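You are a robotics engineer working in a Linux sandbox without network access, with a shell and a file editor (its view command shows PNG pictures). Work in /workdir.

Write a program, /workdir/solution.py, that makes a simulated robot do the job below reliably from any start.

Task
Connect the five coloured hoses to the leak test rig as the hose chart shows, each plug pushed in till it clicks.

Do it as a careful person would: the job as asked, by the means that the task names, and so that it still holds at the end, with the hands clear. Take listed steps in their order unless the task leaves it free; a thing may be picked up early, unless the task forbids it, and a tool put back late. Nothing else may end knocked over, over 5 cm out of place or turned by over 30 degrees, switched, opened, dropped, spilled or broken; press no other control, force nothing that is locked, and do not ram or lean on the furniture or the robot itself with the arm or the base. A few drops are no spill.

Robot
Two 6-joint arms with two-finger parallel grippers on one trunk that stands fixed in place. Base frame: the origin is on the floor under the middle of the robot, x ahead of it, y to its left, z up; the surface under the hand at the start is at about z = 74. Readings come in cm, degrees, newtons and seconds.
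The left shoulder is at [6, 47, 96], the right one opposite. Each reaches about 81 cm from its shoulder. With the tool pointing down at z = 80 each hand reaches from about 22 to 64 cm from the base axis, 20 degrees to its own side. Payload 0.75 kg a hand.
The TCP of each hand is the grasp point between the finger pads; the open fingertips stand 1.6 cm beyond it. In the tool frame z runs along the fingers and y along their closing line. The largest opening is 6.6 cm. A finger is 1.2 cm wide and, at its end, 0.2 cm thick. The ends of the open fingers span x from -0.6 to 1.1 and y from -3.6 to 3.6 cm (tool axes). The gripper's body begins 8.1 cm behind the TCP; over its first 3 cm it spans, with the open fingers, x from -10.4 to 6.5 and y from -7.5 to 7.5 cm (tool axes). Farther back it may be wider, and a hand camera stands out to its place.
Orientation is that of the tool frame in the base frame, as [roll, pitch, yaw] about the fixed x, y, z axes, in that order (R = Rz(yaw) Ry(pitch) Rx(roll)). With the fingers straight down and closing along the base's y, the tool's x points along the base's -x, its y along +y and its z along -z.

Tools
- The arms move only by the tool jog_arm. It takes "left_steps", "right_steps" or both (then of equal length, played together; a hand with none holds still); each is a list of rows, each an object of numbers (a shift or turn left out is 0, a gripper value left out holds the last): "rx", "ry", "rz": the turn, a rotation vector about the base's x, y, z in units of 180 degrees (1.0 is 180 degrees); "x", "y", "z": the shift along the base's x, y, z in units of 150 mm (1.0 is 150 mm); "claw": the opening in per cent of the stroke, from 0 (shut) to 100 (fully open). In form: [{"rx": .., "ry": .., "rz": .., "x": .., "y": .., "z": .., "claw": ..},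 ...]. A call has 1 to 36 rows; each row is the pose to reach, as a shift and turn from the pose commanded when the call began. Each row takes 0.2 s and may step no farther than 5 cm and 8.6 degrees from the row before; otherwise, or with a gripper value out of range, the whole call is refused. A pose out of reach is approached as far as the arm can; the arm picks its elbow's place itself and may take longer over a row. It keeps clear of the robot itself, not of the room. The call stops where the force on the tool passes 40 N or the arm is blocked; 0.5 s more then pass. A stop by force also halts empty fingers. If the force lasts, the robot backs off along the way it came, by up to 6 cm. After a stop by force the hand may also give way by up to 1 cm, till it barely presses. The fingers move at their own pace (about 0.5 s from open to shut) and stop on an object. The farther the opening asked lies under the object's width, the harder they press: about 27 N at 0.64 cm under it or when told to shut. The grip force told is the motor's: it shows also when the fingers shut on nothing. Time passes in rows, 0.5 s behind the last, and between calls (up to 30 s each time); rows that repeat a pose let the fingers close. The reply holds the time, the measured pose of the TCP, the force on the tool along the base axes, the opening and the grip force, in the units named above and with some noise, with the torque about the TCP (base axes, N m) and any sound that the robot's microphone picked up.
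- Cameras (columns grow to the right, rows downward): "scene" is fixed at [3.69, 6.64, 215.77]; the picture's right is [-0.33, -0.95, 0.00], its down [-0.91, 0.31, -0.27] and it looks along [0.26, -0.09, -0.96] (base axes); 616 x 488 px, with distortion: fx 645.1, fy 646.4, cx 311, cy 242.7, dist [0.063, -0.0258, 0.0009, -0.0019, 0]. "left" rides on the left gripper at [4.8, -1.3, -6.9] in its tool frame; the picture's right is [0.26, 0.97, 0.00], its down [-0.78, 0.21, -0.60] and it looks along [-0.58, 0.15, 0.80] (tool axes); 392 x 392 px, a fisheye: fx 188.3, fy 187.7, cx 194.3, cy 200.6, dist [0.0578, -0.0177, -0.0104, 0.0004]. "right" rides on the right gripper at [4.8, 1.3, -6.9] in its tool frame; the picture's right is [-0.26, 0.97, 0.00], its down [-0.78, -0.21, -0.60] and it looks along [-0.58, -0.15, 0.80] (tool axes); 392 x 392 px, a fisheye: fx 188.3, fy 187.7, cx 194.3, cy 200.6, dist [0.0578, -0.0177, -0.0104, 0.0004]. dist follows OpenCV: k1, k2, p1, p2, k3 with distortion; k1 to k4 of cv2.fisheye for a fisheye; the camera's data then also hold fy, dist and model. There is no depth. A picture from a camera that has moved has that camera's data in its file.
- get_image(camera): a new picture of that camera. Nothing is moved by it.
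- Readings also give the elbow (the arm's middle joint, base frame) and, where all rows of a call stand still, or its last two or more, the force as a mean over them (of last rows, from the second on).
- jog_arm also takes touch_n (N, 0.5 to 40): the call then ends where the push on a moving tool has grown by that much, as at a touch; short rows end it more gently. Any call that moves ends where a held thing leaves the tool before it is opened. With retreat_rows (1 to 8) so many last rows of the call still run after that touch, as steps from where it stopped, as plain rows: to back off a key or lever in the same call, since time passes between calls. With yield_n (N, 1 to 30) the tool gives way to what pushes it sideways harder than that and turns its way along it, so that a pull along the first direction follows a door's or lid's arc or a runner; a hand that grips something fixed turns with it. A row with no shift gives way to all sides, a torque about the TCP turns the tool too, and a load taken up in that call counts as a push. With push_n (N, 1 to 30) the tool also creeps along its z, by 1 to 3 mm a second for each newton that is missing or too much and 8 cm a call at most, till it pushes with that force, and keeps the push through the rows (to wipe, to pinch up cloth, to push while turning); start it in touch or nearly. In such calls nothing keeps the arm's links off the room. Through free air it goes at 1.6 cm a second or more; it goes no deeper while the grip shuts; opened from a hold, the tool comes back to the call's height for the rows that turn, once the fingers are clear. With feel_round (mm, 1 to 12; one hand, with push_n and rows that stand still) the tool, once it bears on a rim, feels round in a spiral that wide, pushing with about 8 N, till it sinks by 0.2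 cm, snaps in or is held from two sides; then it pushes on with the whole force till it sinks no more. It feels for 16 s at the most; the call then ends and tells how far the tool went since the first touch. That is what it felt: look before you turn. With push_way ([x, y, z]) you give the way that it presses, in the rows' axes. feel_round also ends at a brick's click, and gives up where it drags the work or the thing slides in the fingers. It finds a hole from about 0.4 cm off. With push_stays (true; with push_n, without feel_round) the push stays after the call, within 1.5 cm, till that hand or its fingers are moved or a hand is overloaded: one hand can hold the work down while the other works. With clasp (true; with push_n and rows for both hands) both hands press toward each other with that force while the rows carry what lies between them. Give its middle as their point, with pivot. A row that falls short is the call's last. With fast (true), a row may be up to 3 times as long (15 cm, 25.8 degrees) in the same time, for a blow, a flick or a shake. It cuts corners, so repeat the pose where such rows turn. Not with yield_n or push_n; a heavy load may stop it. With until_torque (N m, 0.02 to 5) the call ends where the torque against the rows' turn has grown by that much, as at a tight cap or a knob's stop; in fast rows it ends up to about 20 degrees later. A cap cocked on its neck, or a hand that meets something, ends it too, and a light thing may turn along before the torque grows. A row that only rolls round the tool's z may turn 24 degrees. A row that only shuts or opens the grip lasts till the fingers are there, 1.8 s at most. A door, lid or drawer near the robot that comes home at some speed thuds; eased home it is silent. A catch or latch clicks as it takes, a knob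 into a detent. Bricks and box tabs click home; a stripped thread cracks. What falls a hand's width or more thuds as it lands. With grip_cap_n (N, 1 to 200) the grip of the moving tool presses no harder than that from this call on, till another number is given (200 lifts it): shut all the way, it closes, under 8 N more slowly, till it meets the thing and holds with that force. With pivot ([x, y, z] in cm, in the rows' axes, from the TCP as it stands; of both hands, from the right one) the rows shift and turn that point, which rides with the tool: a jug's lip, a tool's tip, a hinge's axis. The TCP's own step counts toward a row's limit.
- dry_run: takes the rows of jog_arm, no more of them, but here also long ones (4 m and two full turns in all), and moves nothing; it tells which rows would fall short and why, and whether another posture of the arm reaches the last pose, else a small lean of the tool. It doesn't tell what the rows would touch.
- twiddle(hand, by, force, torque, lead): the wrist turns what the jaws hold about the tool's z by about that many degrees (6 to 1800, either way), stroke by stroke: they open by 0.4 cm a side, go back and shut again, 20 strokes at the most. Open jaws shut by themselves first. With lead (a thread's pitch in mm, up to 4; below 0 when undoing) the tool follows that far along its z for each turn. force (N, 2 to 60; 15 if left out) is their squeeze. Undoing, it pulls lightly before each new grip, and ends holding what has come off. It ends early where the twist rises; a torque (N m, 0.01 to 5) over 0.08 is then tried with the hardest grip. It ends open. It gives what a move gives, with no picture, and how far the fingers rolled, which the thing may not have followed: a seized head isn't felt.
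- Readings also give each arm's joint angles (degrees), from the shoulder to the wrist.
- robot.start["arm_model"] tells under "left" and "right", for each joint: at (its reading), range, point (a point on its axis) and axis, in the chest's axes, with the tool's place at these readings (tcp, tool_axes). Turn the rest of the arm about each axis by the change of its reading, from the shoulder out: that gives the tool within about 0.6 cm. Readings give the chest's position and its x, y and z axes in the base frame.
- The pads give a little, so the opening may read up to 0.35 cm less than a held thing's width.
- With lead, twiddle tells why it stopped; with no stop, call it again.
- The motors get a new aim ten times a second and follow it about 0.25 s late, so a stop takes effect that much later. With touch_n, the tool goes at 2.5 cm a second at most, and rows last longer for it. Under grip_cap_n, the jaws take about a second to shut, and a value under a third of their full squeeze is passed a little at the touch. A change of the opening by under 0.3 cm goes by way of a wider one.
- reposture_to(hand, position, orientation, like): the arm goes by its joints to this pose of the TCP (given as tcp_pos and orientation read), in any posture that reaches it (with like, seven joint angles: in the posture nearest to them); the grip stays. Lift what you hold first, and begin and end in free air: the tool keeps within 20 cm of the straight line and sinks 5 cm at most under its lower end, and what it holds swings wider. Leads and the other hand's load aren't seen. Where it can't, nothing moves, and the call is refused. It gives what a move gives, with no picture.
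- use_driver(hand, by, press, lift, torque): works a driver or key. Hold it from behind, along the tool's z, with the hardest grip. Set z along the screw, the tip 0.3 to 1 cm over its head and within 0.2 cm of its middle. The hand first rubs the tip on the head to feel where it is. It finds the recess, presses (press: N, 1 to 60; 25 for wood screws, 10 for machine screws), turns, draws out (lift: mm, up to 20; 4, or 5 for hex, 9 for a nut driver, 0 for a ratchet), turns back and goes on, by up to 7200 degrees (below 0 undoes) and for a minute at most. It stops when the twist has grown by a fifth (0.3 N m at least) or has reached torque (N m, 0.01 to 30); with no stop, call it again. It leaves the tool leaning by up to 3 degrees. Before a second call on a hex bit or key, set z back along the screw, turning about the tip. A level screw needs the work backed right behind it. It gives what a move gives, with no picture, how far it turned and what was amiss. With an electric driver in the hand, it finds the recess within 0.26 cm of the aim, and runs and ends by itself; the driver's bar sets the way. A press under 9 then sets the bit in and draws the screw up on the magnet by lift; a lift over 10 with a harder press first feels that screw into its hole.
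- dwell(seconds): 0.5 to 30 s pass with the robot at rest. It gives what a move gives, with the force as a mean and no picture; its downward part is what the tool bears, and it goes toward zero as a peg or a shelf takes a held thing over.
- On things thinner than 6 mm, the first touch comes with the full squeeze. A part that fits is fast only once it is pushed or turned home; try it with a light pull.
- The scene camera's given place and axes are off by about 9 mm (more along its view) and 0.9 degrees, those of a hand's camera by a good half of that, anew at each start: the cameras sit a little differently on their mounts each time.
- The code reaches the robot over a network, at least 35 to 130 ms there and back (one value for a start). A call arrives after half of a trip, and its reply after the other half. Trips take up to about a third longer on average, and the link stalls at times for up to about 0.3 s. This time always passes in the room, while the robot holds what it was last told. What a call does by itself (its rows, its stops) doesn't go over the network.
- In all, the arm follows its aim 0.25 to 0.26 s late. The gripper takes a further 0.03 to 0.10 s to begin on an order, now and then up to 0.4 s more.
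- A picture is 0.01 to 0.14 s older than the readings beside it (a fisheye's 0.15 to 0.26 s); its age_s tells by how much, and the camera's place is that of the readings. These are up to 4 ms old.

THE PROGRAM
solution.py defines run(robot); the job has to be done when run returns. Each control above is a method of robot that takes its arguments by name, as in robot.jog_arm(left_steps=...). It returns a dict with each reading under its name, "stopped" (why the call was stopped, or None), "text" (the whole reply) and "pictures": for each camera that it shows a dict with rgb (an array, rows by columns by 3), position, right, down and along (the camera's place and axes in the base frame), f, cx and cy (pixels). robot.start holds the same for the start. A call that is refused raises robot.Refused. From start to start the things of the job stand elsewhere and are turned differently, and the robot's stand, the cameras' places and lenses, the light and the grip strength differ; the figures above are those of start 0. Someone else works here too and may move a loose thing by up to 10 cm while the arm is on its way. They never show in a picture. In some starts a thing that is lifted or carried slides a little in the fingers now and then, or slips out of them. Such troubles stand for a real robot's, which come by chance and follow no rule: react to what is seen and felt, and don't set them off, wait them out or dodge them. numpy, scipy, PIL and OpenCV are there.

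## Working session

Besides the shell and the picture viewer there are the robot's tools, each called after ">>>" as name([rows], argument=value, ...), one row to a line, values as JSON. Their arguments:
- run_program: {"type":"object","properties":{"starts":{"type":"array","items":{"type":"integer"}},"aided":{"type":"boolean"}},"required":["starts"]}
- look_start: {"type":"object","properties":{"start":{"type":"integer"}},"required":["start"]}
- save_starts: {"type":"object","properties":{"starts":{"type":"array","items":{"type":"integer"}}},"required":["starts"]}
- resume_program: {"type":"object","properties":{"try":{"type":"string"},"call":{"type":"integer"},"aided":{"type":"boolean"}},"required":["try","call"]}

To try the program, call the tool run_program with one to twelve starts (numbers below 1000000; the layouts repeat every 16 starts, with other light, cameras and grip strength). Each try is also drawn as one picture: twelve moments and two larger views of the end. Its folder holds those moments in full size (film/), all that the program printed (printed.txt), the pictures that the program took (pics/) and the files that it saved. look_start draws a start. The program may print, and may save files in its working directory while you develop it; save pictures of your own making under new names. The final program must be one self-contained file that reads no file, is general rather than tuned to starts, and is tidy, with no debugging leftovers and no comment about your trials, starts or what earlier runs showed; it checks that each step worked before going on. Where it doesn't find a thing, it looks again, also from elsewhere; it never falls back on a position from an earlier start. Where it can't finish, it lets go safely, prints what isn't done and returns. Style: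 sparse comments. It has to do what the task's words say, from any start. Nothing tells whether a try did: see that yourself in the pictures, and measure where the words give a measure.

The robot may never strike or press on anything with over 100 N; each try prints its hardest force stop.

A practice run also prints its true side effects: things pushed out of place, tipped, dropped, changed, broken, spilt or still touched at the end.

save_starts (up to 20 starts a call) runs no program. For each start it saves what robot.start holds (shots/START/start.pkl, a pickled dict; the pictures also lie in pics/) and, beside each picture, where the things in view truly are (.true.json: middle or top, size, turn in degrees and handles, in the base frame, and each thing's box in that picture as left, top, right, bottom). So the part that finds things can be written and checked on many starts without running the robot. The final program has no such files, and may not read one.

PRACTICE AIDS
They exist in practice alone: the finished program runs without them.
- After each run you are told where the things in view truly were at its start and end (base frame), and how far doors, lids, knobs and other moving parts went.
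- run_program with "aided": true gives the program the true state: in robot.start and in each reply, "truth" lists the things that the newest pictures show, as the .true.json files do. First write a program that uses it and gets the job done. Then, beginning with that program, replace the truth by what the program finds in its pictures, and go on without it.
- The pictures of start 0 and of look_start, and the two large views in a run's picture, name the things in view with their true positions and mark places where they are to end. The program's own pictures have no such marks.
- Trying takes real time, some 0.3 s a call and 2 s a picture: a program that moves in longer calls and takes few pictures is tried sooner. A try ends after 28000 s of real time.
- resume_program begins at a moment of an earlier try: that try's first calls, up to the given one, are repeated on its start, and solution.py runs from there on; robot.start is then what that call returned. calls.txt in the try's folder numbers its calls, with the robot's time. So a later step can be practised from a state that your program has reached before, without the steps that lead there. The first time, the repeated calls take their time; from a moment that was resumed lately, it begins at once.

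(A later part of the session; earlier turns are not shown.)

```bash
cd /workdir && cat src/5_hand.py
```

```text
# ---------------------------------------------------------------- hand

BENCH = np.array([55.0, 0, 74])
HOLD = 1.15 * Z
TRAVEL, WALL = 8, -58
SEATED = SOCKETS - 1.1 * X
HAND_POINTS = np.r_[lattice([-10.4, 6.5], [-4, 0, 4], [-8.1]), lattice([-4, 0, 4], [-7.5, 7.5], [-8.1]),
                    lattice([-3, 2], [-5.8, 0, 5.8], [-4.5])]
BLOCKS = np.array([(front, box[2], box[3], top) for box, topper in zip(BOXES, (13.5, 14.5, 14, 14, 12, 17))
                   for front, top in ((0, box[4]), (2, topper))])
FINGERS = [Solid(part) for part in FINGER_PARTS]
TILTS = np.array([0, 8, 15, 20, 25, 30, 35, 40])


def nominal_hold(tilt, along=-0.3, reverse=0):
    """The (place, axes) in the tool frame of a plug gripped this far ahead of its middle."""
    axes = tool_axes(tilt).T @ about(Z, reverse)
    return HOLD - along * axes[:, 0], axes


def carrying(held, point, heading=0.0, roll=0.0):
    """The tool pose that has the held plug level at this point."""
    R = about(Z, heading) @ about(X, roll) @ held[1].T
    return point - R @ held[0], R


def backed(pose, distance):
    return pose[0] - distance * pose[1][..., 2], pose[1]


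def crowding(p, R, opening=3, ports=()):
    """A cost for the hand coming near table, wall, rig or the plugs in these ports; infinite where it may hit them."""
    x, y, z = np.moveaxis(p[..., None] + R @ HAND_POINTS.T, -2, 0)[..., None]
    front, left, right, top = BLOCKS.T
    gap = np.minimum(np.maximum.reduce([front - x, y - left, right - y, z - top]), np.minimum(z, y - WALL)).min((-1, -2))
    knobs = np.vstack([SOCKETS + 0.8 * X] + [SEATED[port] + np.outer((0.5, -0.7, -1.7), X) for port in ports])
    knobs = (knobs - p[..., None, :]) @ R
    knobs[..., 1] = abs(knobs[..., 1]) - np.asarray(opening)[..., None] / 2
    room = np.min([(knobs @ part.planes[:, :3].T + part.planes[:, 3]).max(-1) for part in FINGERS], (0, -1)) - 0.9
    return np.where((gap > 0.5) & (room > -0.1), 2 * beyond(2, gap) ** 2 + 8 * beyond(0.7, room) ** 2, np.inf)


class Grasp:
    """A way to take a lying plug: the tool's pose, the ways to it and up from it, and how the plug is then held."""

    def __init__(self, pose, litter, opening, tilt, along, reverse, lift):
        self.pose, self.opening, (p, R) = pose, opening, pose
        place, axes = nominal_hold(tilt, along, reverse)
        self.held = place - lift * axes[:, 2], axes
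        across, aside, _ = ((litter[litter[:, 2] > 1.5] - p) @ R).T
        offsets = spread(1.2, 0.4)
        meets = np.exp(-across ** 2 / 3 - (aside - offsets[:, None]) ** 2 / 0.5).sum(1)
        self.dodge = offsets[np.argmin(meets + abs(offsets))] * unit(R[:, 1] * [1, 1, 0])
        centre, back = p + R @ self.held[0], 1.3 * self.dodge - 2 * R @ axes[:, 0]
        out = p + back - beyond((centre + back)[0], -7.8) * X
        self.way_in = [backed((p + self.dodge, R), height / -R[2, 2]) for height in (11, 7 + 2 * abs(R[2, 1]))]
        self.way_out = [(out + 0.3 * Z, R), (out + max(TRAVEL - centre[2], 1) * Z, R)]


class Hand:
    """An arm with its camera, moved in the rig's frame; each look at the rig corrects its readings."""

    def __init__(self, robot, side, filled):
        self.robot, self.side, self.sign, self.filled = robot, side, 1 if side == "left" else -1, filled
        self.arm = Arm(robot, side)
        self.camera = Camera(robot.start["pictures"][side], self.arm)
        self.origin, self.facing, self.held = BENCH, np.eye(3), None
        self.error, self.usual, self.sureness = np.zeros(6), np.zeros(6), np.zeros((6, 6))

    def pose(self, error=None):
        error = self.error if error is None else error
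        return (self.arm.p - self.origin) @ self.facing + error[:3], turn(error[3:]) @ self.facing.T @ self.arm.R

    def reading(self, p, R):
        return self.origin + (p - self.error[:3]) @ self.facing.T, self.facing @ turn(-self.error[3:]) @ R

    def station(self, x, y, z, tilt):
        """A pose x from the rig's front, y from the robot's middle to this hand's side, z over the table."""
        return np.array([x, ((BENCH - self.origin) @ self.facing)[1] + self.sign * y, z]), tool_axes(tilt)

    def move(self, *poses, **how):
        self.arm.move([self.reading(*pose) for pose in poses], **how)

    def settle(self, pose, tolerance):
        for _ in range(3):
            self.move(pose, pace=1.5)
            if norm(self.pose()[0] - pose[0]) < tolerance:
                break

    def take(self, grasp, shift):
        """Comes down with the fingers shut, so that no hose gets between them, opens just over the thing and grips it."""
        p, R = grasp.pose[0] + shift, grasp.pose[1]
        over = backed((p, R), 1.9 / -R[2, 2])
        self.arm.grip(0)
        self.move((over[0] + grasp.dodge, R), pace=1.5)
        if grasp.dodge.any():
            self.move(over, opening=grasp.opening)
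        else:
            self.arm.grip(grasp.opening)
        self.settle(backed((p, R), 1), 0.25)
        self.move((p, R), wrench=np.zeros(6))
        self.arm.grip(0)
        return p, R

    def park(self, y=20):
        pose = self.station(-17, y, 21, 8)
        if norm(self.pose()[0] - pose[0]) > 3:
            self.move(pose, pace=4.5, opening=STROKE)
        if self.arm.astray:
            self.arm.reposture(*self.reading(*pose))

    def let_go(self):
        self.held = None
        self.arm.grip(max(2.8, self.arm.opening))
        p, R = self.pose()
        self.move(backed((p, R), max(4, (12 - p[2]) / -R[2, 2])), pace=2)

    def snap(self):
        self.arm.read(self.robot.dwell(seconds=0.5))
        return self.robot.get_image(camera=self.side)["pictures"][self.side]["rgb"]

    def locate(self, rgb):
        """Searches the whole bench for the rig."""
        view = View(self.camera, rgb, self.arm.opening, *self.pose())
        start = view.p, view.R
        search_rig(view, view.free, lattice(spread(12, 3), spread(18, 1), spread(4, 1)), 3)
        match, _ = align_rig(view, view.free, start, [10] * 3 + [5 * DEG] * 3, ((4, 1), (4, 1), (2, 1), (1, 1.2)))
        return view if match > 0.6 else None

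    def look(self):
        """A view placed by the rig in it."""
        view = View(self.camera, self.snap(), self.arm.opening, *self.pose(self.usual))
        start, doubt = (view.p, view.R), np.array([0.5] * 3 + [1.2 * DEG] * 3)
        plugs = [(SEATED[port], np.eye(3)) for port in self.filled]
        held = [(view.p + view.R @ self.held[0], view.R @ self.held[1])] if self.held else []
        rgb = balanced(view)
        hoses = painted(rgb, "red") | painted(rgb, "green") | (tint(rgb, "yellow") > 0.3)
        usable = view.free & ~grow(hoses, 2) & ~plug_shadow(view, plugs + held)
        fits, (p, R) = [], self.pose(np.zeros(6))
        for reach in (1, 0, 0, 2.7, 0, 0):
            if reach:
                view.p, view.R = start
                search_rig(view, usable, reach * lattice(spread(1, 1), spread(1.5, 0.25), spread(1.5, 0.25)), 2.5)
            fit = align_rig(view, usable, start, doubt, [(2, 1.2)] * 2 + [(1, 1.2)] * 2)
            fits.append((*fit, np.r_[view.p - p, angle(view.R @ R.T)]))
            if fit[0] > 0.6:
                break
        view.match, information, error = max(fits, key=lambda fit: fit[0])
        view.placed = view.match > 0.44 and norm((error - self.usual) / doubt) < 9
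        if view.placed:
            weight = np.linalg.inv(np.linalg.inv(information + 1e-3 * np.eye(6)) + np.diag((doubt / 2) ** 2))
            self.sureness = 0.75 * self.sureness + weight
            self.usual = self.usual + np.linalg.solve(self.sureness + np.diag(doubt ** -2), weight @ (error - self.usual))
            self.error = error
        view.p, view.R = self.pose()
        view.usable = view.free & ~plug_shadow(view, plugs)
        return view

    def reserve(self, point):
        return self.arm.reserve(*self.reading(point, tool_axes(0)))

    def effort(self, p, R, opening=3):
        return self.arm.effort(*self.reading(p, R)) + crowding(p, R, opening, self.filled)

    def way_effort(self, *poses):
        steps = [step for a, b in zip(poses, poses[1:]) for step in between(a, b, 6)]
        return self.effort(*map(np.array, zip(*steps)), 2).max()

    def peer(self, point):
        """Looks down on the point from as nearly above as the arm reaches."""
        back, aside, tilt, heading = lattice(np.arange(0, 16, 2), np.arange(0, 21, 2), (0, 8, 16), (0, 20, 40)).T
        R = tool_axes(tilt, -self.sign * heading)
        eyes = np.c_[min(point[0] - 1, -10) - back, point[1] + self.sign * aside, 19 + 0 * back]
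        p, middle = eyes - R @ self.camera.place, R @ self.camera.axes[:, 2]
        margins = cv2.distanceTransform(self.camera.unhidden(STROKE).astype(np.uint8), cv2.DIST_L2, 3)
        margin = sample(margins, self.camera.pixels(np.einsum("ni,nij->nj", point - eyes, R)))
        cost = (np.hypot(back, aside) / 2 + heading / 25 + 20 * beyond(0.78, dot(unit(point - eyes), middle))
                + beyond(32, margin) / 4)
        best = np.argmin(cost + self.effort(p, R))
        self.move((p[best], R[best]), pace=4.5, opening=STROKE)
        return self.look()

    def plan_insertion(self, held, port):
        """The least effort of putting a plug so held into the port, and the roll for it."""
        rolls = -self.sign * np.arange(-10, 36, 5)
        costs = abs(rolls) / 15 + abs(rolls / 22) ** 3 + np.maximum(
            *(self.effort(*carrying(held, SEATED[port] - gap * X, 0, rolls), 2.8) for gap in (0, 3.5)))
        return costs.min(), rolls[costs.argmin()]

    def way_to_port(self, held, port):
        front = carrying(held, SOCKETS[port] - (NOSE + 2) * X, 0, self.plan_insertion(held, port)[1])
        return [(front[0] + (TRAVEL - SOCKETS[port, 2]) * Z - X, front[1]), front]

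    def plan_grasp(self, plug, port=None, litter=np.zeros((0, 3)), whim=0):
        """The cheapest (cost, grasp), fit for the port if one is given; whim varies the choice after failures."""
        skews = np.array([0, -15, 15, -30, 30])
        options = lattice(TILTS, (0, -12, 12, -24, 24), skews, (0, 180) if port is None else [0], (-0.3, -1, 0.3), (3, 2.4))
        tilt, roll, skew, reverse, along, opening = options.T
        cost = ((roll / 14) ** 2 + (skew / 20) ** 2 + 1.5 * abs(along + 0.3) + 2 * beyond(along, 0) + 2 * (3 - opening)
                + min(whim, 3) * np.random.default_rng(whim).random(len(options)) ** 0.3 * 2)
        heading, opening = plug.heading + skew + reverse, opening + abs(skew) / 35
        R = tool_axes(tilt, heading, roll)
        lift = beyond(opening / 2 * np.sin(abs(roll) * DEG) + 0.55, plug.p[2])
        p = plug.p + np.outer(along, plug.R[:, 0]) - R @ HOLD - lift[:, None] * tool_axes(0, heading, roll)[..., 2]
        ahead, aside, _ = np.moveaxis((litter - (p + R @ HOLD)[:, None]) @ about(Z, heading), -1, 0)
        under = (np.clip(1.5 - abs(ahead + 0.2), 0, 0.5) * np.clip(abs(aside) - 0.4, 0, 0.4)
                 * np.clip(opening[:, None] / 2 + 0.55 - abs(aside), 0, 0.5))
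        cost += under @ np.where(litter[:, 2] < 2.4, 6, 1.2) + 30 * beyond(lift, 0.25) + self.effort(p, R, opening)
        if port is None:
            cost += abs(tilt - 15) / 20
        else:
            entering = np.array([self.plan_insertion(nominal_hold(option), port)[0] for option in TILTS])
            cost += abs(tilt - 29) / 5 + entering[np.searchsorted(TILTS, tilt)]

        def grasp(k):
            return Grasp((p[k], R[k]), litter, opening[k], tilt[k], along[k], reverse[k], lift[k])

        def ways(k):
            way = grasp(k)
            onward = [] if port is None else self.way_to_port(way.held, port)
            return self.way_effort(self.station(-17, 20, 21, 8), *way.way_in, way.pose, *way.way_out, *onward) / 2

        total, best = cheapest(cost, ways)
        return total, None if best is None else grasp(best)
```

```bash
cd /workdir && cat src/6_job.py; cat trace.py build.sh ed.py
```

```text
# ---------------------------------------------------------------- job

PUSHES = ((0.4, 0), (0.8, 5), (1, 10), (1.1, 14), (1.2, 18), (1.3, 22), (1.4, 26))
PROBES = 0.15 * np.array([0 * Z, 0.5 * Z, 0 * Z, 1.3 * Z, Y, -Y, -Z])
TABLE = lattice(np.arange(-30, -1, 0.25), np.arange(-46, 46, 0.25))
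PLAY, TUG_COST, MOST_ROUNDS = 0.16, 13, 32


class Job:
    def __init__(self, robot):
        self.robot, self.chart, self.views = robot, None, []
        self.filled, self.checked = set(), set()
        self.hands = [Hand(robot, side, self.filled) for side in ("left", "right")]
        self.setbacks, self.fumbles, self.tugs = (dict.fromkeys(COLOURS, 0) for _ in range(3))
        self.colour, self.sighted, self.phantoms = None, {}, []

    def open_ports(self, colour):
        return [port for port, name in enumerate(self.chart) if name == colour and port not in self.filled]

    def litter(self, view, colours, cells=TABLE, skip=False):
        return hose_points(view, view.free & ~np.array(skip), cells, {name: 2 - len(self.open_ports(name)) for name in colours})

    def find_rig(self):
        views = []
        for hand in self.hands:
            shots = [(self.robot.start["pictures"][hand.side]["rgb"], hand.arm.opening)]
            for x, y, z, tilt in ((32, 20, 104, 55), (30, 16, 110, 45), (38, 24, 100, 55)):
                hand.arm.reposture([x, hand.sign * y, z], tool_axes(tilt))
                shots.append((hand.snap(), hand.arm.opening))
                hand.camera.calibrate(shots)
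                view = hand.locate(shots[-1][0])
                if view:
                    views.append(view)
                    break
            else:
                raise Failed("the rig was not found")
        read, seen = np.array([hand.arm.p for hand in self.hands]), np.array([view.p for view in views])
        yaw = np.arcsin(np.cross(unit(seen[0] - seen[1]), unit(read[0] - read[1]))[2])
        facing = turn(yaw * Z * (abs(yaw) > 3 * DEG))
        for hand, view in zip(self.hands, views):
            hand.origin, hand.facing = np.r_[(read - seen @ facing.T).mean(0)[:2], BENCH[2]], facing
            p, R = hand.pose()
            hand.error = hand.usual = np.r_[view.p - p, angle(view.R @ R.T)]

    def read_chart(self):
        for place, hand in itertools.product(((-8, 14, 30, 65), (-5, 10, 27, 75), (-12, 18, 34, 60)), self.hands):
            self.engage(hand, hand.station(*place)[0])
            hand.move(hand.station(*place))
            self.chart = chart_colours(hand.look())
            if self.chart:
                return
        raise Failed("the chart could not be read")

    def engage(self, hand, *points):
        """Takes the other hand out of the way of work at these points."""
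        other = self.hands[hand is self.hands[0]]
        reach = max(other.sign * (point[1] - other.station(0, 0, 0, 0)[0][1]) for point in points)
        other.park(20 if reach < -6 else 38)

    def nearest_hand(self, point):
        hand = max(self.hands, key=lambda hand: hand.reserve(point))
        self.engage(hand, point)
        return hand

    def overview(self):
        for hand in sorted(self.hands, key=lambda hand: hand.pose()[0][2]):
            hand.park()
        self.views = [hand.look() for hand in self.hands]
        found = [(plug.quality - norm((plug.p - view.eye)[:2]) / 80, plug)
                 for view in self.views for plug in find_plugs(view, view.usable)]
        return distinct(plug for _, plug in sorted(found, key=lambda entry: -entry[0]))

    def credible(self, plugs, colour):
        """The likeliest loose plugs of this colour."""
        def credit(plug):
            return plug.quality - 0.15 * sum(old.colour == colour and norm(old.p - plug.p) < 1.5 for old in self.phantoms)

        own = sorted((plug for plug in plugs if plug.colour == colour and credit(plug) > 0.3), key=credit, reverse=True)
        return distinct(own)[:len(self.open_ports(colour))]

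    def choose(self):
        """The hose to work on: one that is begun, else the first in the order that least covers and drags the others."""
        def harm(early, late):
            sockets = SOCKETS[self.open_ports(early), 1]
            own, other = (self.sighted.get(colour, SOCKETS[self.open_ports(colour), 1]) for colour in (early, late))
            cover = 2 * np.clip((np.ptp(sockets) / 2 + 5 - abs(other - sockets.mean())) / 5, 0, 1).mean()
            drag = ((sockets.mean() - own.mean()) / 15) ** 2 * np.exp(-((own.mean() - other.mean()) / 28) ** 4)
            return cover * (1.5 if early == "black" else 1) + drag

        def rank(colour):
            return self.setbacks[colour] // 4, len(self.open_ports(colour)), colour != self.colour

        order = min(itertools.permutations(filter(self.open_ports, COLOURS)),
                    key=lambda order: sum(harm(*two) for two in itertools.combinations(order, 2)))
        return min(order, key=rank)

    def pair(self, own, ports):
        """Which plug goes next and where: so that the hose is not twisted and the plug moves away from its mate."""
        if len(own) == 1:
            return own[0], min(ports, key=lambda port: abs(SOCKETS[port, 1] - own[0].p[1]))
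        leftward = about(Z, np.mean([plug.heading for plug in own]))[:, 1]
        left, right = sorted(own, key=lambda plug: -plug.p @ leftward)
        return (left, ports[0]) if SOCKETS[ports, 1].sum() > left.p[1] + right.p[1] else (right, ports[1])

    def search(self, colour, own):
        """Looks closely for plugs that the overview did not show well: by a mate, in their sockets, all over the table."""
        ports = self.open_ports(colour)
        if own:
            view = self.nearest_hand(own[0].p).peer(own[0].p - 4 * X)
            return self.credible(own + find_plugs(view, view.usable, [colour]), colour)
        for port in ports:
            view = self.check(port)
            own = self.credible(find_plugs(view, view.usable, [colour]), colour)
            if own or port in self.filled:
                return own
        for x, y in sorted(lattice((-9, -24), spread(36, 12)), key=lambda at: abs(at[1] - SOCKETS[ports, 1].mean())):
            point = np.array([x, y + 4 * (self.setbacks[colour] % 3 - 1), 0])
            view = self.nearest_hand(point).peer(point)
            own = self.credible(find_plugs(view, view.usable, [colour]), colour)
            if own:
                return own
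        self.phantoms.clear()
        raise Failed(f"a {colour} plug was not found")

    def examine(self, hand, plug):
        """The plug as seen from above, and that view; its quality is 0 if something hides it."""
        view = hand.peer(plug.p)
        near = [other for other in find_plugs(view, view.usable, [plug.colour], plug.p[:2], (6, 6))
                if norm(other.p - plug.p) < 3]
        if near:
            return min(near, key=lambda other: norm(other.p - plug.p) / 5 - other.quality), view
        self.phantoms.append(plug)
        image = paint_image(view, balanced(view), view.usable, plug.colour, plug.p)
        if (sample(image, view.pixels(plug.p + CORE @ plug.R.T)) < 0.3).mean() > 0.2:
            raise Failed(f"the {plug.colour} plug is not where it seemed to be")
        return Plug(plug.colour, plug.pose, 0), view

    def pick(self, hand, plug, above, grasp):
        colour = plug.colour
        hand.move(*grasp.way_in)
        view = hand.look()
        shots = [(shot, paint_image(shot, balanced(shot), shot.usable, colour, plug.p)) for shot in (above, view)]
        both = fit_plug(shots, colour, plug.pose, [1, 1, 0.6, 15, 8, 10])
        close = fit_plug(shots[1:], colour, both.pose, [0.4, 0.4, 0.05, 15, 1, 2])
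        if close.quality < 0.2:
            self.phantoms.append(plug)
            raise Failed(f"the {colour} plug is no longer there")
        shift = close.p - plug.p
        if close.p[2] < LYING + 0.35:
            shift += (close.p - view.eye) * (LYING - close.p[2]) / (close.p - view.eye)[2]
        p, R = hand.take(grasp, shift)
        if not 1.3 < hand.arm.opening < 1.95:
            raise Failed(f"the {colour} plug was not gripped well")
        hand.held = grasp.held
        hand.move((p, R), *grasp.way_out, pace=2)

    def plan_tug(self, hand, plug, view, whim):
        """The cheapest (cost, grasp, length to the plug) on the hose behind the plug."""
        image = paint_image(view, balanced(view), view.usable, plug.colour, plug.p)
        path, _ = follow_hose(view, image, plug, 24)
        pixels = view.pixels(path[:, :3])
        own = cv2.polylines(np.zeros(image.shape, np.uint8), [pixels.astype(np.int32)], False, 1, 13) > 0
        litter = np.r_[self.litter(view, [plug.colour], skip=own), self.litter(view, others(plug.colour))]
        plans, shown = [(np.inf, None, 0)], sample(image, pixels)
        for k in range(2, 22, 3):
            if shown[k] > 0.3 and (shown[:k] < 0.2).sum() < 3:
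                site = Plug(plug.colour, np.r_[path[k, :2], 0.3, 0, 0, path[k, 3]], 0)
                cost, grasp = hand.plan_grasp(site, None, litter[norm((litter - site.p)[:, :2]) < 5], whim)
                plans.append((cost + k / 6 + beyond(site.p[0], -4) ** 2, grasp, NOSE + 0.6 * k))
        return min(plans, key=lambda plan: plan[0])

    def tug(self, hand, plug, view, grasp, length):
        """Drags the plug by its hose to where it lies more freely."""
        radius, bearing = lattice((4, 6, 8), np.arange(90, 271, 15)).T
        pulls = radius[:, None] * about(Z, bearing)[..., 0]
        ends = grasp.pose[0] + grasp.pose[1] @ HOLD + pulls
        spots = plug.p + unit(ends - plug.p) * beyond(norm(ends - plug.p), length)[:, None]
        room = KDTree(np.r_[self.litter(view, others(plug.colour)), SOCKETS][:, :2]).query(spots[:, :2])[0]
        cost = (beyond(2.5, room) ** 2 + beyond(spots[:, 0], -9) + 2 * beyond(4, norm(spots - plug.p)) + radius / 4
                + 3 * beyond(-26, ends[:, 0]) + hand.effort(grasp.pose[0] + pulls, grasp.pose[1], 1) / 2)
        hand.move(*grasp.way_in)
        hand.look()
        p, R = hand.take(grasp, -0.15 * Z)
        if not 0.15 < hand.arm.opening < 1.1:
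            raise Failed(f"the {plug.colour} hose was not gripped well")
        hand.move((p, R), (p + pulls[cost.argmin()] + 0.4 * Z, R), pace=1.5)
        hand.let_go()

    def burdened(self, hand, colours):
        """Whether a hose of these colours stays between the fingers while the hand moves."""
        caught, (p, R) = True, hand.pose()
        for step in (0 * Z, 2 * (Z - X + hand.sign * Y), 2 * (2 * Z - X - hand.sign * Y)):
            if step.any():
                hand.move((p + step, R))
            caught = caught & grow(between_fingers(hand.look(), hand.held, colours), 1)
            if caught.sum() < 30:
                return False
        return True

    def draw_out(self, hand, port, mate):
        """Carries the held plug on past its port, so that its distant mate comes free of the hoses it lies in."""
        way = np.sign(SOCKETS[port, 1] - mate.p[1])
        for extra in (12, 8, 4):
            pose = carrying(hand.held, np.array([-19, SOCKETS[port, 1] + way * extra, TRAVEL]), way * 40)
            if hand.way_effort(hand.pose(), pose) + hand.effort(*pose) < 8:
                return hand.move(pose, pace=2)

    def put_down(self, hand, colour, port, mates, away=0):
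        """Lays the held plug on a clear spot from which it is easy to take to its port."""
        here = hand.pose()
        mates = [(mate.p, mate.R) for mate in mates] + [(SEATED[k], np.eye(3)) for k in self.filled if self.chart[k] == colour]
        place, pointing = here[0] + here[1] @ hand.held[0], here[1] @ hand.held[1][:, 0]
        sides = np.argmin([norm(TABLE - view.eye[:2]) for view in self.views], 0)
        litter = [self.litter(view, others(colour), TABLE[sides == k]) for k, view in enumerate(self.views)]
        litter += [np.linspace(p + NOSE * R[:, 0], p - 10 * R[:, 0], 15) for p, R in mates] + [SOCKETS]
        x, y, heading = lattice(np.arange(-25, -8), np.round(place[1]) + spread(24, 1), spread(100, 20)).T
        spots, axes = np.c_[x, y, 0 * x + LYING], about(Z, heading)[..., 0]
        room = KDTree(np.concatenate(litter)[:, :2]).query([(spots + k * axes)[:, :2] for k in (-1.5, 0, 1.2)])[0].min(0)
        moved = norm((spots - place)[:, :2])
        cost = (beyond(3.2, room) ** 2 + moved / 6 + 2 * beyond(away, moved) + abs(heading) / 40 + norm(axes - pointing)
                + beyond(abs(y), 36) + beyond(x, -12) / 2 + hand.effort(*carrying(hand.held, spots, heading)) / 2)
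        for p, _ in mates:
            cost += beyond(norm(spots - p), 22)
        onward = []
        for taker, tilt in itertools.product(self.hands, (20, 30, 38)):
            held = nominal_hold(tilt)
            pose = taker.reading(*carrying(held, spots, heading))
            short = 15 + 3 * beyond(1, taker.arm.reserve(*pose)) + abs(heading) / 10
            onward.append(taker.plan_insertion(held, port)[0] + abs(tilt - 30) / 5 + np.minimum(taker.arm.effort(*pose), short))

        def way(k):
            return [(here[0] + beyond(TRAVEL, place[2]) * Z - beyond(place[0], -7) * X, here[1])] + [
                carrying(hand.held, np.r_[spots[k, :2], z], heading[k]) for z in (TRAVEL, 2, LYING + 0.2)]

        _, best = cheapest(cost + np.min(onward, 0), lambda k: hand.way_effort(*way(k)) / 2)
        if best is None:
            raise Failed(f"there is no place to lay the {colour} plug down")
        *over, down = way(best)
        self.engage(hand, place, spots[best])
        hand.move(*over, pace=2.5)
        hand.move(down, wrench=np.zeros(6))
        hand.let_go()

    def insert(self, hand, colour, port):
        """Takes the held plug to the port and pushes it in; False if it is still in the hand, clear of the socket."""
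        hand.move(*hand.way_to_port(hand.held, port), pace=2.5)
        roll, jams = None, 0
        for probe in PROBES:
            for gap in (1.1, 0.35):
                view = hand.look()
                if hand.arm.opening < 1.25:
                    raise Failed(f"the {colour} plug slipped out")
                held, quality = fit_held(view, colour, hand.held, hand.arm.opening)
                effort, best_roll = hand.plan_insertion(held, port)
                if quality < 1.6 or effort == np.inf or (HOLD - held[0]) @ held[1][:, 0] > 0.6:
                    return False
                hand.held, roll = held, best_roll if roll is None or abs(roll - best_roll) > 5 else roll
                contact, R = carrying(held, SOCKETS[port] - NOSE * X + probe, 0, roll)
                hand.move((contact + (0.08 * Z - gap * X if view.placed else 2 * Z - 4 * X), R), pace=1.5)
            miss = norm((hand.pose()[0] - contact)[1:])
            if miss < 0.3 and self.push(hand, contact, R):
                self.filled.add(port)
                hand.let_go()
                return True
            jams += miss > 0.7 or (hand.pose()[0] - contact)[0] > 0.6
            hand.move((contact - 1.9 * X, R), pace=1)
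            if jams > 1:
                break
        return False

    def push(self, hand, contact, R, pushes=PUSHES):
        """Pushes ever harder from near the pose at which the nose meets the socket; True at the click."""
        arm, clicks = hand.arm, hand.arm.clicks
        way = hand.facing @ X
        wrench = np.r_[way, np.cross(arm.R @ hand.held[0], way)]
        for depth, force in pushes:
            gone = hand.pose()[0] - contact
            if arm.clicks > clicks or (force > 5 and gone[0] < (0.25 if force < 12 else 0.5)):
                break
            aim = np.r_[np.clip(depth, gone[0], max(gone[0], 0) + 0.5), -np.clip(gone[1:], -0.3, 0.3) * (gone[0] < 0.25)]
            try:
                hand.move((contact + aim, R), wrench=force * wrench)
            except Failed:
                break
        arm.relax()
        return arm.clicks > clicks

    def seat_gap(self, view, port):
        """How far the plug in this port stands out from home; None if the port is empty."""
        colour, start = self.chart[port], np.r_[SEATED[port] - 0.3 * X, 15, 0, 0]
        image = paint_image(view, balanced(view), view.free, colour, start[:3] + 2 * MIDDLE)
        image[view.free] = np.nan_to_num(image[view.free])
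        plug = fit_plug([(view, image)], colour, start, [1.5, 0.3, 0.05, 30, 2, 3])
        return SEATED[port, 0] + 0.09 - plug.p[0] if plug.quality > 0.35 and abs(plug.p[1] - start[1]) < 0.5 else None

    def check(self, port):
        """Looks at the port and presses home a plug that has not clicked or stands out; returns the view."""
        hand = self.nearest_hand(SEATED[port])
        for offset in (0, 3 * (hand.sign * Y - 4 * X))[:1 + (port in self.filled)]:
            view = hand.peer(SEATED[port] + offset)
            gap = self.seat_gap(view, port)
            if port in self.filled and gap is not None and gap < PLAY:
                self.checked.add(port)
                return view
        self.filled.discard(port)
        if gap is not None:
            self.press_home(hand, port, gap)
        return view

    def press_home(self, hand, port, gap):
        held = min((nominal_hold(tilt) for tilt in (30, 35, 25, 20)), key=lambda held: hand.plan_insertion(held, port)[0])
        contact, R = carrying(held, SOCKETS[port] - NOSE * X, 0, hand.plan_insertion(held, port)[1])
        pose = contact + (1.4 - max(gap, 0)) * X, R
        self.checked.clear()
        hand.move(backed(pose, 8), backed(pose, 3), opening=3)
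        hand.look()
        hand.settle(pose, 0.2)
        hand.arm.grip(0)
        hand.held = held
        if not 1.25 < hand.arm.opening < 2:
            hand.let_go()
        elif self.push(hand, contact, R, PUSHES[:5 if gap < PLAY else None]) or gap < PLAY:
            self.filled.add(port)
            hand.let_go()
        else:
            hand.move((contact - 3 * X, R), pace=1)
            self.put_down(hand, self.chart[port], port, [])

    def connect(self, own):
        """Takes one of these plugs of a hose to its port or, if that cannot be done from where it lies, to a better place."""
        colour, whim = own[0].colour, self.setbacks[own[0].colour]
        plug, port = self.pair(own, self.open_ports(colour))
        mates = [mate for mate in own if mate is not plug]

        def plan(hand, litter=np.zeros((0, 3))):
            plans = [(*hand.plan_grasp(plug, goal, litter, whim), goal) for goal in (port, None)]
            return min(((cost + 12 * (goal is None), grasp, goal) for cost, grasp, goal in plans), key=lambda plan: plan[0])

        hand = min(self.hands, key=lambda hand: (min(plan(hand)[0], 25), -hand.reserve(plug.p)))
        self.engage(hand, plug.p, SOCKETS[port])
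        plug, view = self.examine(hand, plug)
        cells = TABLE[norm(TABLE - (plug.p - plug.R[:, 0])[:2]) < 4.5]
        shadow = plug_shadow(view, [(plug.p, plug.R)])
        near = {name: self.litter(view, [name], cells, shadow & (name in (colour, "black"))) for name in COLOURS}
        near[colour] = near[colour][abs((near[colour] - plug.p) @ plug.R[:, 1]) > 0.8]
        cost, grasp, goal = plan(hand, np.concatenate(list(near.values())))
        cost += 6 * beyond(plug.p[0], -4) + 5 * self.fumbles[colour] + 30 * (plug.quality == 0)
        self.checked.clear()
        tug_cost, *tug = self.plan_tug(hand, plug, view, whim) if cost > TUG_COST else [np.inf]
        if tug_cost + TUG_COST + 3 * self.tugs[colour] < cost:
            self.tugs[colour] += 1
            return self.tug(hand, plug, view, *tug)
        if grasp is None:
            raise Failed(f"no hand can take the {colour} plug where it lies")
        self.fumbles[colour] += 1
        self.pick(hand, plug, view, grasp)
        suspects = [name for name in others(colour) if len(near[name]) > 10]
        if suspects and self.burdened(hand, suspects):
            return self.put_down(hand, colour, port, mates, 4)
        self.fumbles[colour] = self.tugs[colour] = 0
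        if goal is not None and mates and abs(SOCKETS[port, 1] - mates[0].p[1]) > 26:
            self.draw_out(hand, port, mates[0])
        if goal is None or not self.insert(hand, colour, port):
            self.put_down(hand, colour, port, mates)

    def recover(self):
        """Lays down whatever a hand still holds and lifts the hands clear."""
        for hand in self.hands:
            p, R = hand.pose()
            if hand.held and hand.arm.opening > 0.3:
                back = p - beyond(p[0], -11) * X
                held, hand.held = hand.held, None
                hand.move((back, R), pace=1.5)
                hand.move((np.r_[back[:2], 2.5], R), pace=1.5, wrench=np.zeros(6))
            if p[2] < 11:
                hand.let_go()

    def step(self):
        self.recover()
        if len(self.filled) == len(PORTS):
            for port in sorted(self.filled - self.checked):
                self.check(port)
            return
        plugs, count = self.overview(), len(self.filled)
        for colour in COLOURS:
            sure = [plug.p[1] for plug in self.credible(plugs, colour) if plug.quality > 0.5]
            if sure:
                self.sighted[colour] = np.array(sure)
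        colour = self.colour = self.choose()
        try:
            own = self.credible(plugs, colour)
            if not own or (len(self.open_ports(colour)) == 2 and sum(plug.quality > 0.5 for plug in own) < 2):
                own = self.search(colour, own)
            if own:
                self.connect(own)
        finally:
            self.setbacks[colour] = 0 if len(self.filled) > count else self.setbacks[colour] + 1

    def work(self):
        self.find_rig()
        self.read_chart()
        for _ in range(MOST_ROUNDS):
            try:
                self.step()
            except (Failed, self.robot.Refused) as trouble:
                print(trouble)
            if len(self.checked) == len(PORTS):
                break
        self.recover()
        for hand in self.hands:
            hand.park()


def run(robot):
    job = Job(robot)
    try:
        job.work()
    except (Failed, robot.Refused) as trouble:
        print(trouble)
    missing = [PORTS[port][0] for port in range(len(PORTS)) if port not in job.filled]
    print("Not connected: " + ", ".join(missing) if missing else "All five hoses are connected.")


def _trace():
    import functools
    np.set_printoptions(precision=2,suppress=True,linewidth=200)
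    f=open('trace.txt','w'); st={'n':0,'d':0}
    globals()['_say']=lambda *a:print('%4d'%_Rec.n,' '*st['d'],*a,file=f,flush=True)
    def sh(a):
        if isinstance(a,Plug): return '%s%s h%.0f p%.0f r%.0f q%.2f'%(a.colour,a.p,a.heading,a.pitch,a.roll,a.quality)
        if isinstance(a,Grasp): return 'G%s'%a.args
        if isinstance(a,Hand): return a.side
        if isinstance(a,View): return 'V%.2f'%getattr(a,'match',-1)
        if isinstance(a,(list,tuple)): return '('+', '.join(filter(None,map(sh,a)))+')'
        if isinstance(a,np.ndarray): return str(a) if a.size<7 else ''
        if isinstance(a,(float,np.floating)): return '%.2f'%a
        return str(a) if isinstance(a,(int,str,bool,type(None),np.integer,np.bool_,set)) else ''
    def wrap(o,n,pre=True):
        g=o[n] if isinstance(o,dict) else getattr(o,n)
        def w(*a,**k):
            if pre: _say('>',n,sh(a))
            st['d']+=1
            try: r=g(*a,**k)
            except Exception as e: st['d']-=1; _say('!',n,repr(e)); raise
            st['d']-=1
            if n=='look':
                import pickle; h=a[0]; _say('look',h.side,'%.2f'%r.match,r.placed,'p',r.p,'e',h.error[:3],h.error[3:]/DEG,'op',h.arm.opening)
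                pickle.dump((_Rec.n,h.side,r.p,r.R,r.match,h.origin,h.camera.place,a[1:]),open('views.pkl','ab'))
            elif r is not None or not pre: _say('<',n,sh(r))
            return r
        o.__setitem__(n,w) if isinstance(o,dict) else setattr(o,n,w)
    for n in ('connect','pick','insert','push','put_down','search','check','press_home','tug','draw_out'):
        if hasattr(Job,n): wrap(Job,n)
    for n in ('overview','choose','examine','burdened','seat_gap','plan_tug'): wrap(Job,n,False)
    wrap(Hand,'look',False); wrap(Hand,'let_go')
    gi=Grasp.__init__
    def g2(s,*a): gi(s,*a); e=Rotation.from_matrix(a[0][1]).as_euler('ZXY',degrees=True); s.args=np.array([*a[2:4],e[0],e[1],*a[4:],s.dodge@a[0][1][:,1]],float).round(1).tolist()
    Grasp.__init__=g2
    for n in ('find_hole','fit_held','chart_colours','seat_gap'):
        if n in globals(): wrap(globals(),n,False)
class _Rec:
    n=0
    def __init__(s,r):
        s._r=r; s.Refused=r.Refused; s.start=r.start; s._f=open('log.pkl','wb'); s._w('start',{},r.start)
    def _w(s,*a):
        import pickle; pickle.dump(a,s._f); s._f.flush()
    def __getattr__(s,n):
        f=getattr(s._r,n)
        def g(**kw):
            r=f(**kw); _Rec.n+=1; s._w(n,kw,dict(r))
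            if r.get('stopped') or r.get('heard'): _say('*',r.get('stopped'),r.get('heard'))
            return r
        return g
_run=run
def run(robot):
    import time; t=time.time(); _trace()
    try: _run(_Rec(robot))
    finally: print('real',round(time.time()-t),'cpu',round(time.process_time()))
#!/bin/bash
cd /workdir
cat src/*.py > sol.py
cp sol.py solution.py
for f in "$@"; do cat $f >> solution.py; done
def sub(f,a,b):
    import glob
    f=glob.glob('/workdir/src/%s*'%f)[0] if len(str(f))==1 else f
    s=open(f).read(); assert s.count(a)==1,(f,a,s.count(a)); open(f,'w').write(s.replace(a,b))
```

```bash
cd /workdir && cp -r src src_v4 && ls runs | tail -15 && cat dev.py | head -60 && cat t43.py && python t43.py 14 | cut -c1-400 | head -30
```

```text
013_start5
013_start6
013_start8
014_start100
014_start102
014_start103
014_start104
014_start105
014_start106
014_start108
014_start109
014_start110
014_start111
014_start97
014_start98
from sol import *
import geo, pickle, time, types, glob, sys
from geo import save, grid, up, log
np.set_printoptions(precision=2,suppress=True,linewidth=190)
def pose(r,h): return np.array(r[h+'_tcp_pos']),Rotation.from_euler('xyz',r[h+'_orientation'],degrees=True).as_matrix()
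def fake(r,h): p,R=pose(r,h); return types.SimpleNamespace(p=p,R=R)
def shots(L,h):
    o=[]; last=L[0][2]
    for i,(n,kw,r) in enumerate(L):
        if n!='get_image': last=r
        if h in (r.get('pictures') or {}): o.append(types.SimpleNamespace(i=i,rgb=r['pictures'][h]['rgb'],op=last[h+'_opening'],p=pose(last,h)[0],R=pose(last,h)[1],truth=r.get('truth'),last=last))
    return o
def camera(L,h):
    c=Camera(L[0][2]['pictures'][h],fake(L[0][2],h)); c.calibrate([(s.rgb,s.op) for s in shots(L,h)[:2]]); return c
def outline(rgb,m,col=(255,0,255)):
    o=np.array(rgb,'u1'); o[grow(m,1)&~m]=col; return o
flip=lambda im:np.ascontiguousarray(im[::-1,::-1])
gam=lambda im,g=.7:(255*(np.clip(im,0,255)/255)**g).astype('u1')
def views(run,st):
    L=log(run,st); f=open(glob.glob(f'/workdir/runs/{run:03d}_start{st}/views.pkl')[0],'rb'); o={}; C={}
    while True:
        try: n,h,p,R,m,org,place,args=pickle.load(f)
        except EOFError: return L,o
        if h not in C: C[h]=Camera(L[0][2]['pictures'][h],fake(L[0][2],h)); C[h].place=place
        v=View(C[h],L[n][2]['pictures'][h]['rgb'],L[n-1][2][h+'_opening'],p,R); v.h=h; v.n=n; v.match=m; v.args=args; v.op=L[n-1][2][h+'_opening']; v.last=L[n-1][2]; v.key=(run,st,n)
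        v.org=np.array([min((52,57),key=lambda x:abs(x-org[0])) if min(abs(org[0]-52),abs(org[0]-57))<1 else round(org[0]),5*round(org[1]/5),74.]); v.org0=org
        v.truth=[(t['name'].split()[0],t['centre']-v.org,(t['yaw']+270)%360-180,t['tilt']-90) for t in L[n][2].get('truth') or [] if 'plug' in t['name']]; o[n]=v
def trace(run,st): return open(glob.glob(f'/workdir/runs/{run:03d}_start{st}/trace.txt')[0]).read().split('\n')
def tag(im,s): im=np.ascontiguousarray(im); cv2.putText(im,str(s),(2,14),0,.5,(255,255,0),1); return im
def origin(run,st):
    f=open(glob.glob(f'/workdir/runs/{run:03d}_start{st}/views.pkl')[0],'rb'); org=pickle.load(f)[5]
    return np.array([min((52,57),key=lambda x:abs(x-org[0])) if min(abs(org[0]-52),abs(org[0]-57))<1 else round(org[0]),5*round(org[1]/5),74.])
def plugs_of(r,org): return [(t['name'].split()[0],t['centre']-org,(t['yaw']+270)%360-180,t['tilt']-90) for t in r.get('truth') or [] if 'plug' in t['name']]
def topview(vs,x0=-36,x1=0,y0=-46,y1=46,s=8,z=.5):
    xs,ys=np.arange(x1,x0,-1/s),np.arange(y1,y0,-1/s); P=lattice(xs,ys,[z]).reshape(len(xs),len(ys),3); best=np.full(P.shape[:2],1e9); o=np.zeros(P.shape,'f4')
    for v in vs:
        px=v.pixels(P).astype('f4'); d=norm(P-v.eye)+100*(sample(v.free,px)<.5); m=d<best; best[m]=d[m]; o[m]=cv2.remap(v.rgb,px,None,cv2.INTER_CUBIC)[m]
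    return np.clip(o,0,255).astype('u1')
from dev import *
import re,collections
C=collections.Counter(); ex={}
for run in map(int,sys.argv[1:]):
  for d in glob.glob(f'runs/{run:03d}_start*'):
    st=d.split('start')[1]; L=log(run,st)
    for i,(n,kw,r) in enumerate(L):
        if n in('jog_arm','reposture_to'):
            for line in r['text'].split('\n'):
                k=re.sub(r'-?\d+\.?\d*','#',line).replace('left','H').replace('right','H'); C[k]+=1; ex.setdefault(k,[]).append((run,st,i,line))
for k,c in C.most_common():
    print(c,k[:60] if c>500 else (ex[k][0][3][:330],[e[:3] for e in ex[k][:6]]))
7208 H_tcp_pos: [#, #, #]
7208 H_orientation: [#, #, #]
7208 H_force: [#, #, #]
7208 H_ft_torque: [#, #, #]
7208 H_opening: #
7208 H_grip_force: #
7208 H_joint angles: [#, #, #, #, #, #, #]
7208 H_elbow: [#, #, #]
3604 clock: #
3604 chest position: [#, #, #]
3604 chest axes: [[#, #, #], [#, #, #], [#, #, #]]
3565 H joints allow a turn about the tool's z of: [#, #]
1212 H_mean force: [#, #, #]
485 ('stops so far: 1, the hardest at 40 N', [(14, '110', 173), (14, '110', 174), (14, '110', 175), (14, '110', 176), (14, '110', 177), (14, '110', 178)])
119 ('heard: snap', [(14, '110', 40), (14, '110', 74), (14, '110', 107), (14, '110', 139), (14, '110', 173), (14, '110', 217)])
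18 ('stops so far: 1', [(14, '102', 877), (14, '102', 878), (14, '102', 879), (14, '102', 880), (14, '102', 881), (14, '102', 886)])
9 ('stopped in row 1 (right hand): the held thing left the tool; the commanded pose is now the measured one', [(14, '110', 322), (14, '102', 245), (14, '102', 335), (14, '102', 400), (14, '104', 131), (14, '104', 155)])
7 ("right hand out of reach, approached as far as the arm can: row 9 (row 9: the arm would meet the robot's body; short by 1.4 cm and 0.0 degrees)", [(14, '102', 418), (14, '102', 643), (14, '102', 645), (14, '102', 648), (14, '102', 859), (14, '102', 998)])
6 ('stopped in row 3 (right hand): the force on the tool passed its limit at 40 N (the readings are from after the stop); the commanded pose is now the measured one', [(14, '110', 173), (14, '102', 913), (14, '98', 146), (14, '98', 160), (14, '98', 302), (14, '97', 417)])
1 ('heard: thud', [(14, '102', 335)])
1 ("stopped in row 2 (right hand): the arm was blocked (arm near the robot's body); the commanded pose is now the measured one", [(14, '102', 877)])
```

```bash
cd /workdir && cat acts.py | head -50; cat mock.py | head -80
```

```text
# acts.py RUN st[:a-b].. : one line per action
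from dev import *
import re
run=int(sys.argv[1])
for a in sys.argv[2:]:
    st,_,rg=a.partition(':'); lo,hi=map(int,(rg or '0-99999').split('-')); print('start',st,end='')
    for l in trace(run,st):
        m=re.match(r'\s*(\d+)\s+(.*)',l)
        if not m or not lo<=int(m[1])<=hi: continue
        n,t=m[1],m[2]; o=None
        if t.startswith('< choose'): o='\n%s %s'%(n,t.split()[-1][:3])
        elif t.startswith('< examine'): k=re.search(r'\[(.*?)\] h(\S+)',t); o='(%.0f,%.0f,h%s)'%(*map(float,k[1].split()[:2]),k[2])
        elif t.startswith('> pick'): g=eval(t[t.index('G[')+1:].split(']')[0]+']'); o='%s[t%d h%d r%d a%.1f]'%('L' if 'left' in t else 'R',g[1],g[2],g[3],g[4])
        elif t.startswith('< burdened True'): o='BURD'
        elif t.startswith('> put_down'): o='put@'+n
        elif t.startswith('> insert'): o='ins%s@%s'%(t[-2],n)
        elif t.startswith('< push'): o='OK' if 'True' in t else 'x'
        elif t.startswith('> search'): o='search'
        elif t.startswith('> draw_out'): o='draw'
        elif t.startswith('> tug'): o='tug@'+n
        elif t.startswith('> press_home'): o='home'+t[13:]
        elif t.startswith('< seat_gap'): o='g'+t.split()[-1].replace('0.','.').replace('None','-')
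        elif t.startswith('* stopped'): o=('SLIP@' if 'held' in t else 'STOP@')+n
        elif t.startswith('! connect') and 'stopped' not in t: o='!'+t[-18:-2]
        if o: print(o,end=' ')
    print()
from dev import *
import sol
L,V=views(9,0)
class R:
    start=L[0][2]
    class Refused(Exception): pass
    def __init__(s): s.a={h:Arm(s,h) for h in('left','right')}; s.c={h:(s.a[h].p,s.a[h].R) for h in s.a}; s.op={h:6.6 for h in s.a}; s.t=0
    def rep(s):
        r={'stopped':None}
        for h,a in s.a.items():
            a.q=a.inverse(*s.c[h],a.q)-a.sag; p,M,_=a.forward(a.q)
            r.update({h+'_tcp_pos':p,h+'_orientation':Rotation.from_matrix(M).as_euler('xyz',degrees=True),h+'_force':[0,0,0],h+'_opening':s.op[h],h+'_joint angles':np.insert(a.q/DEG,2,0)})
        return r
    def dwell(s,seconds): s.t+=.5; return s.rep()
    def reposture_to(s,hand,position,orientation,like=None): s.c[hand]=np.array(position),Rotation.from_euler('xyz',orientation,degrees=True).as_matrix(); return s.rep()
    def jog_arm(s,**k):
        (h,rows),=k.items(); h=h[:-6]; w=rows[-1]; p,M=s.c[h]; s.t+=.5+.2*len(rows)
        A=np.array([[0]*6]+[[r[x] for x in('x','y','z','rx','ry','rz')] for r in rows]); assert norm(np.diff(A[:,:3],axis=0)).max()*15<5,'step'
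        T=turn(A[:,3:]*np.pi); assert norm(angle(T[1:]@T[:-1].transpose(0,2,1))).max()<8.6*DEG
        s.c[h]=p+15*A[-1,:3],T[-1]@M
        if 'claw' in w: s.op[h]=max(w['claw']*.066,1.7)
        return s.rep()
    def get_image(s,camera): return {'pictures':{camera:{'rgb':[v for v in V.values() if v.h==camera and v.op>6][1].rgb}}}
rb=R(); J=Job(rb); J.chart="black blue black blue yellow yellow red green red green".split()
for h in J.hands: v=[v for v in V.values() if v.h==h.side][1]; h.origin=v.org0; h.camera.place=v.camera.place
def T(n,f):
    t=time.time(); t0=rb.t
    try: r=f()
    except Failed as e: r=repr(e)
    print(n,r if not isinstance(r,list) else len(r),'cpu %.1f sim %.1f'%(time.time()-t,rb.t-t0)); return r
P=T('overview',J.overview); J.sighted={c:np.array([p.p[1] for p in J.credible(P,c)]) for c in COLOURS}; c=J.choose(); print(c); own=J.credible(P,c); pl,port=J.pair(own,J.open_ports(c)); print(pl.pose,port)
J.examine=lambda h,p:(p,h.peer(p.p)); sol.fit_plug=lambda s,c,st,d:Plug(c,st,1); sol.fit_held=lambda v,c,h,o:(h,3)
T('connect',lambda:J.connect(own)); print(J.hands[0].pose()[0],J.hands[1].pose()[0])
own=J.credible(P,'green'); T('connect',lambda:J.connect(own)); h=J.hands[0]; pl=J.credible(P,'blue')[0]; r=T('plantug',lambda:J.plan_tug(h,pl,J.views[0],0)); print(pl.pose,r[1].pose[0]); T('tug',lambda:J.tug(h,pl,J.views[0],*r[1:]))
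T('check',lambda:J.check(3)); J.hands[0].held=nominal_hold(30); T('burd',lambda:J.burdened(J.hands[0],['red','black'])); T('rec',J.recover); J.seat_gap=lambda *a:None; sol.find_plugs=lambda *a:[]; T('search',lambda:J.search('red',[]))
```

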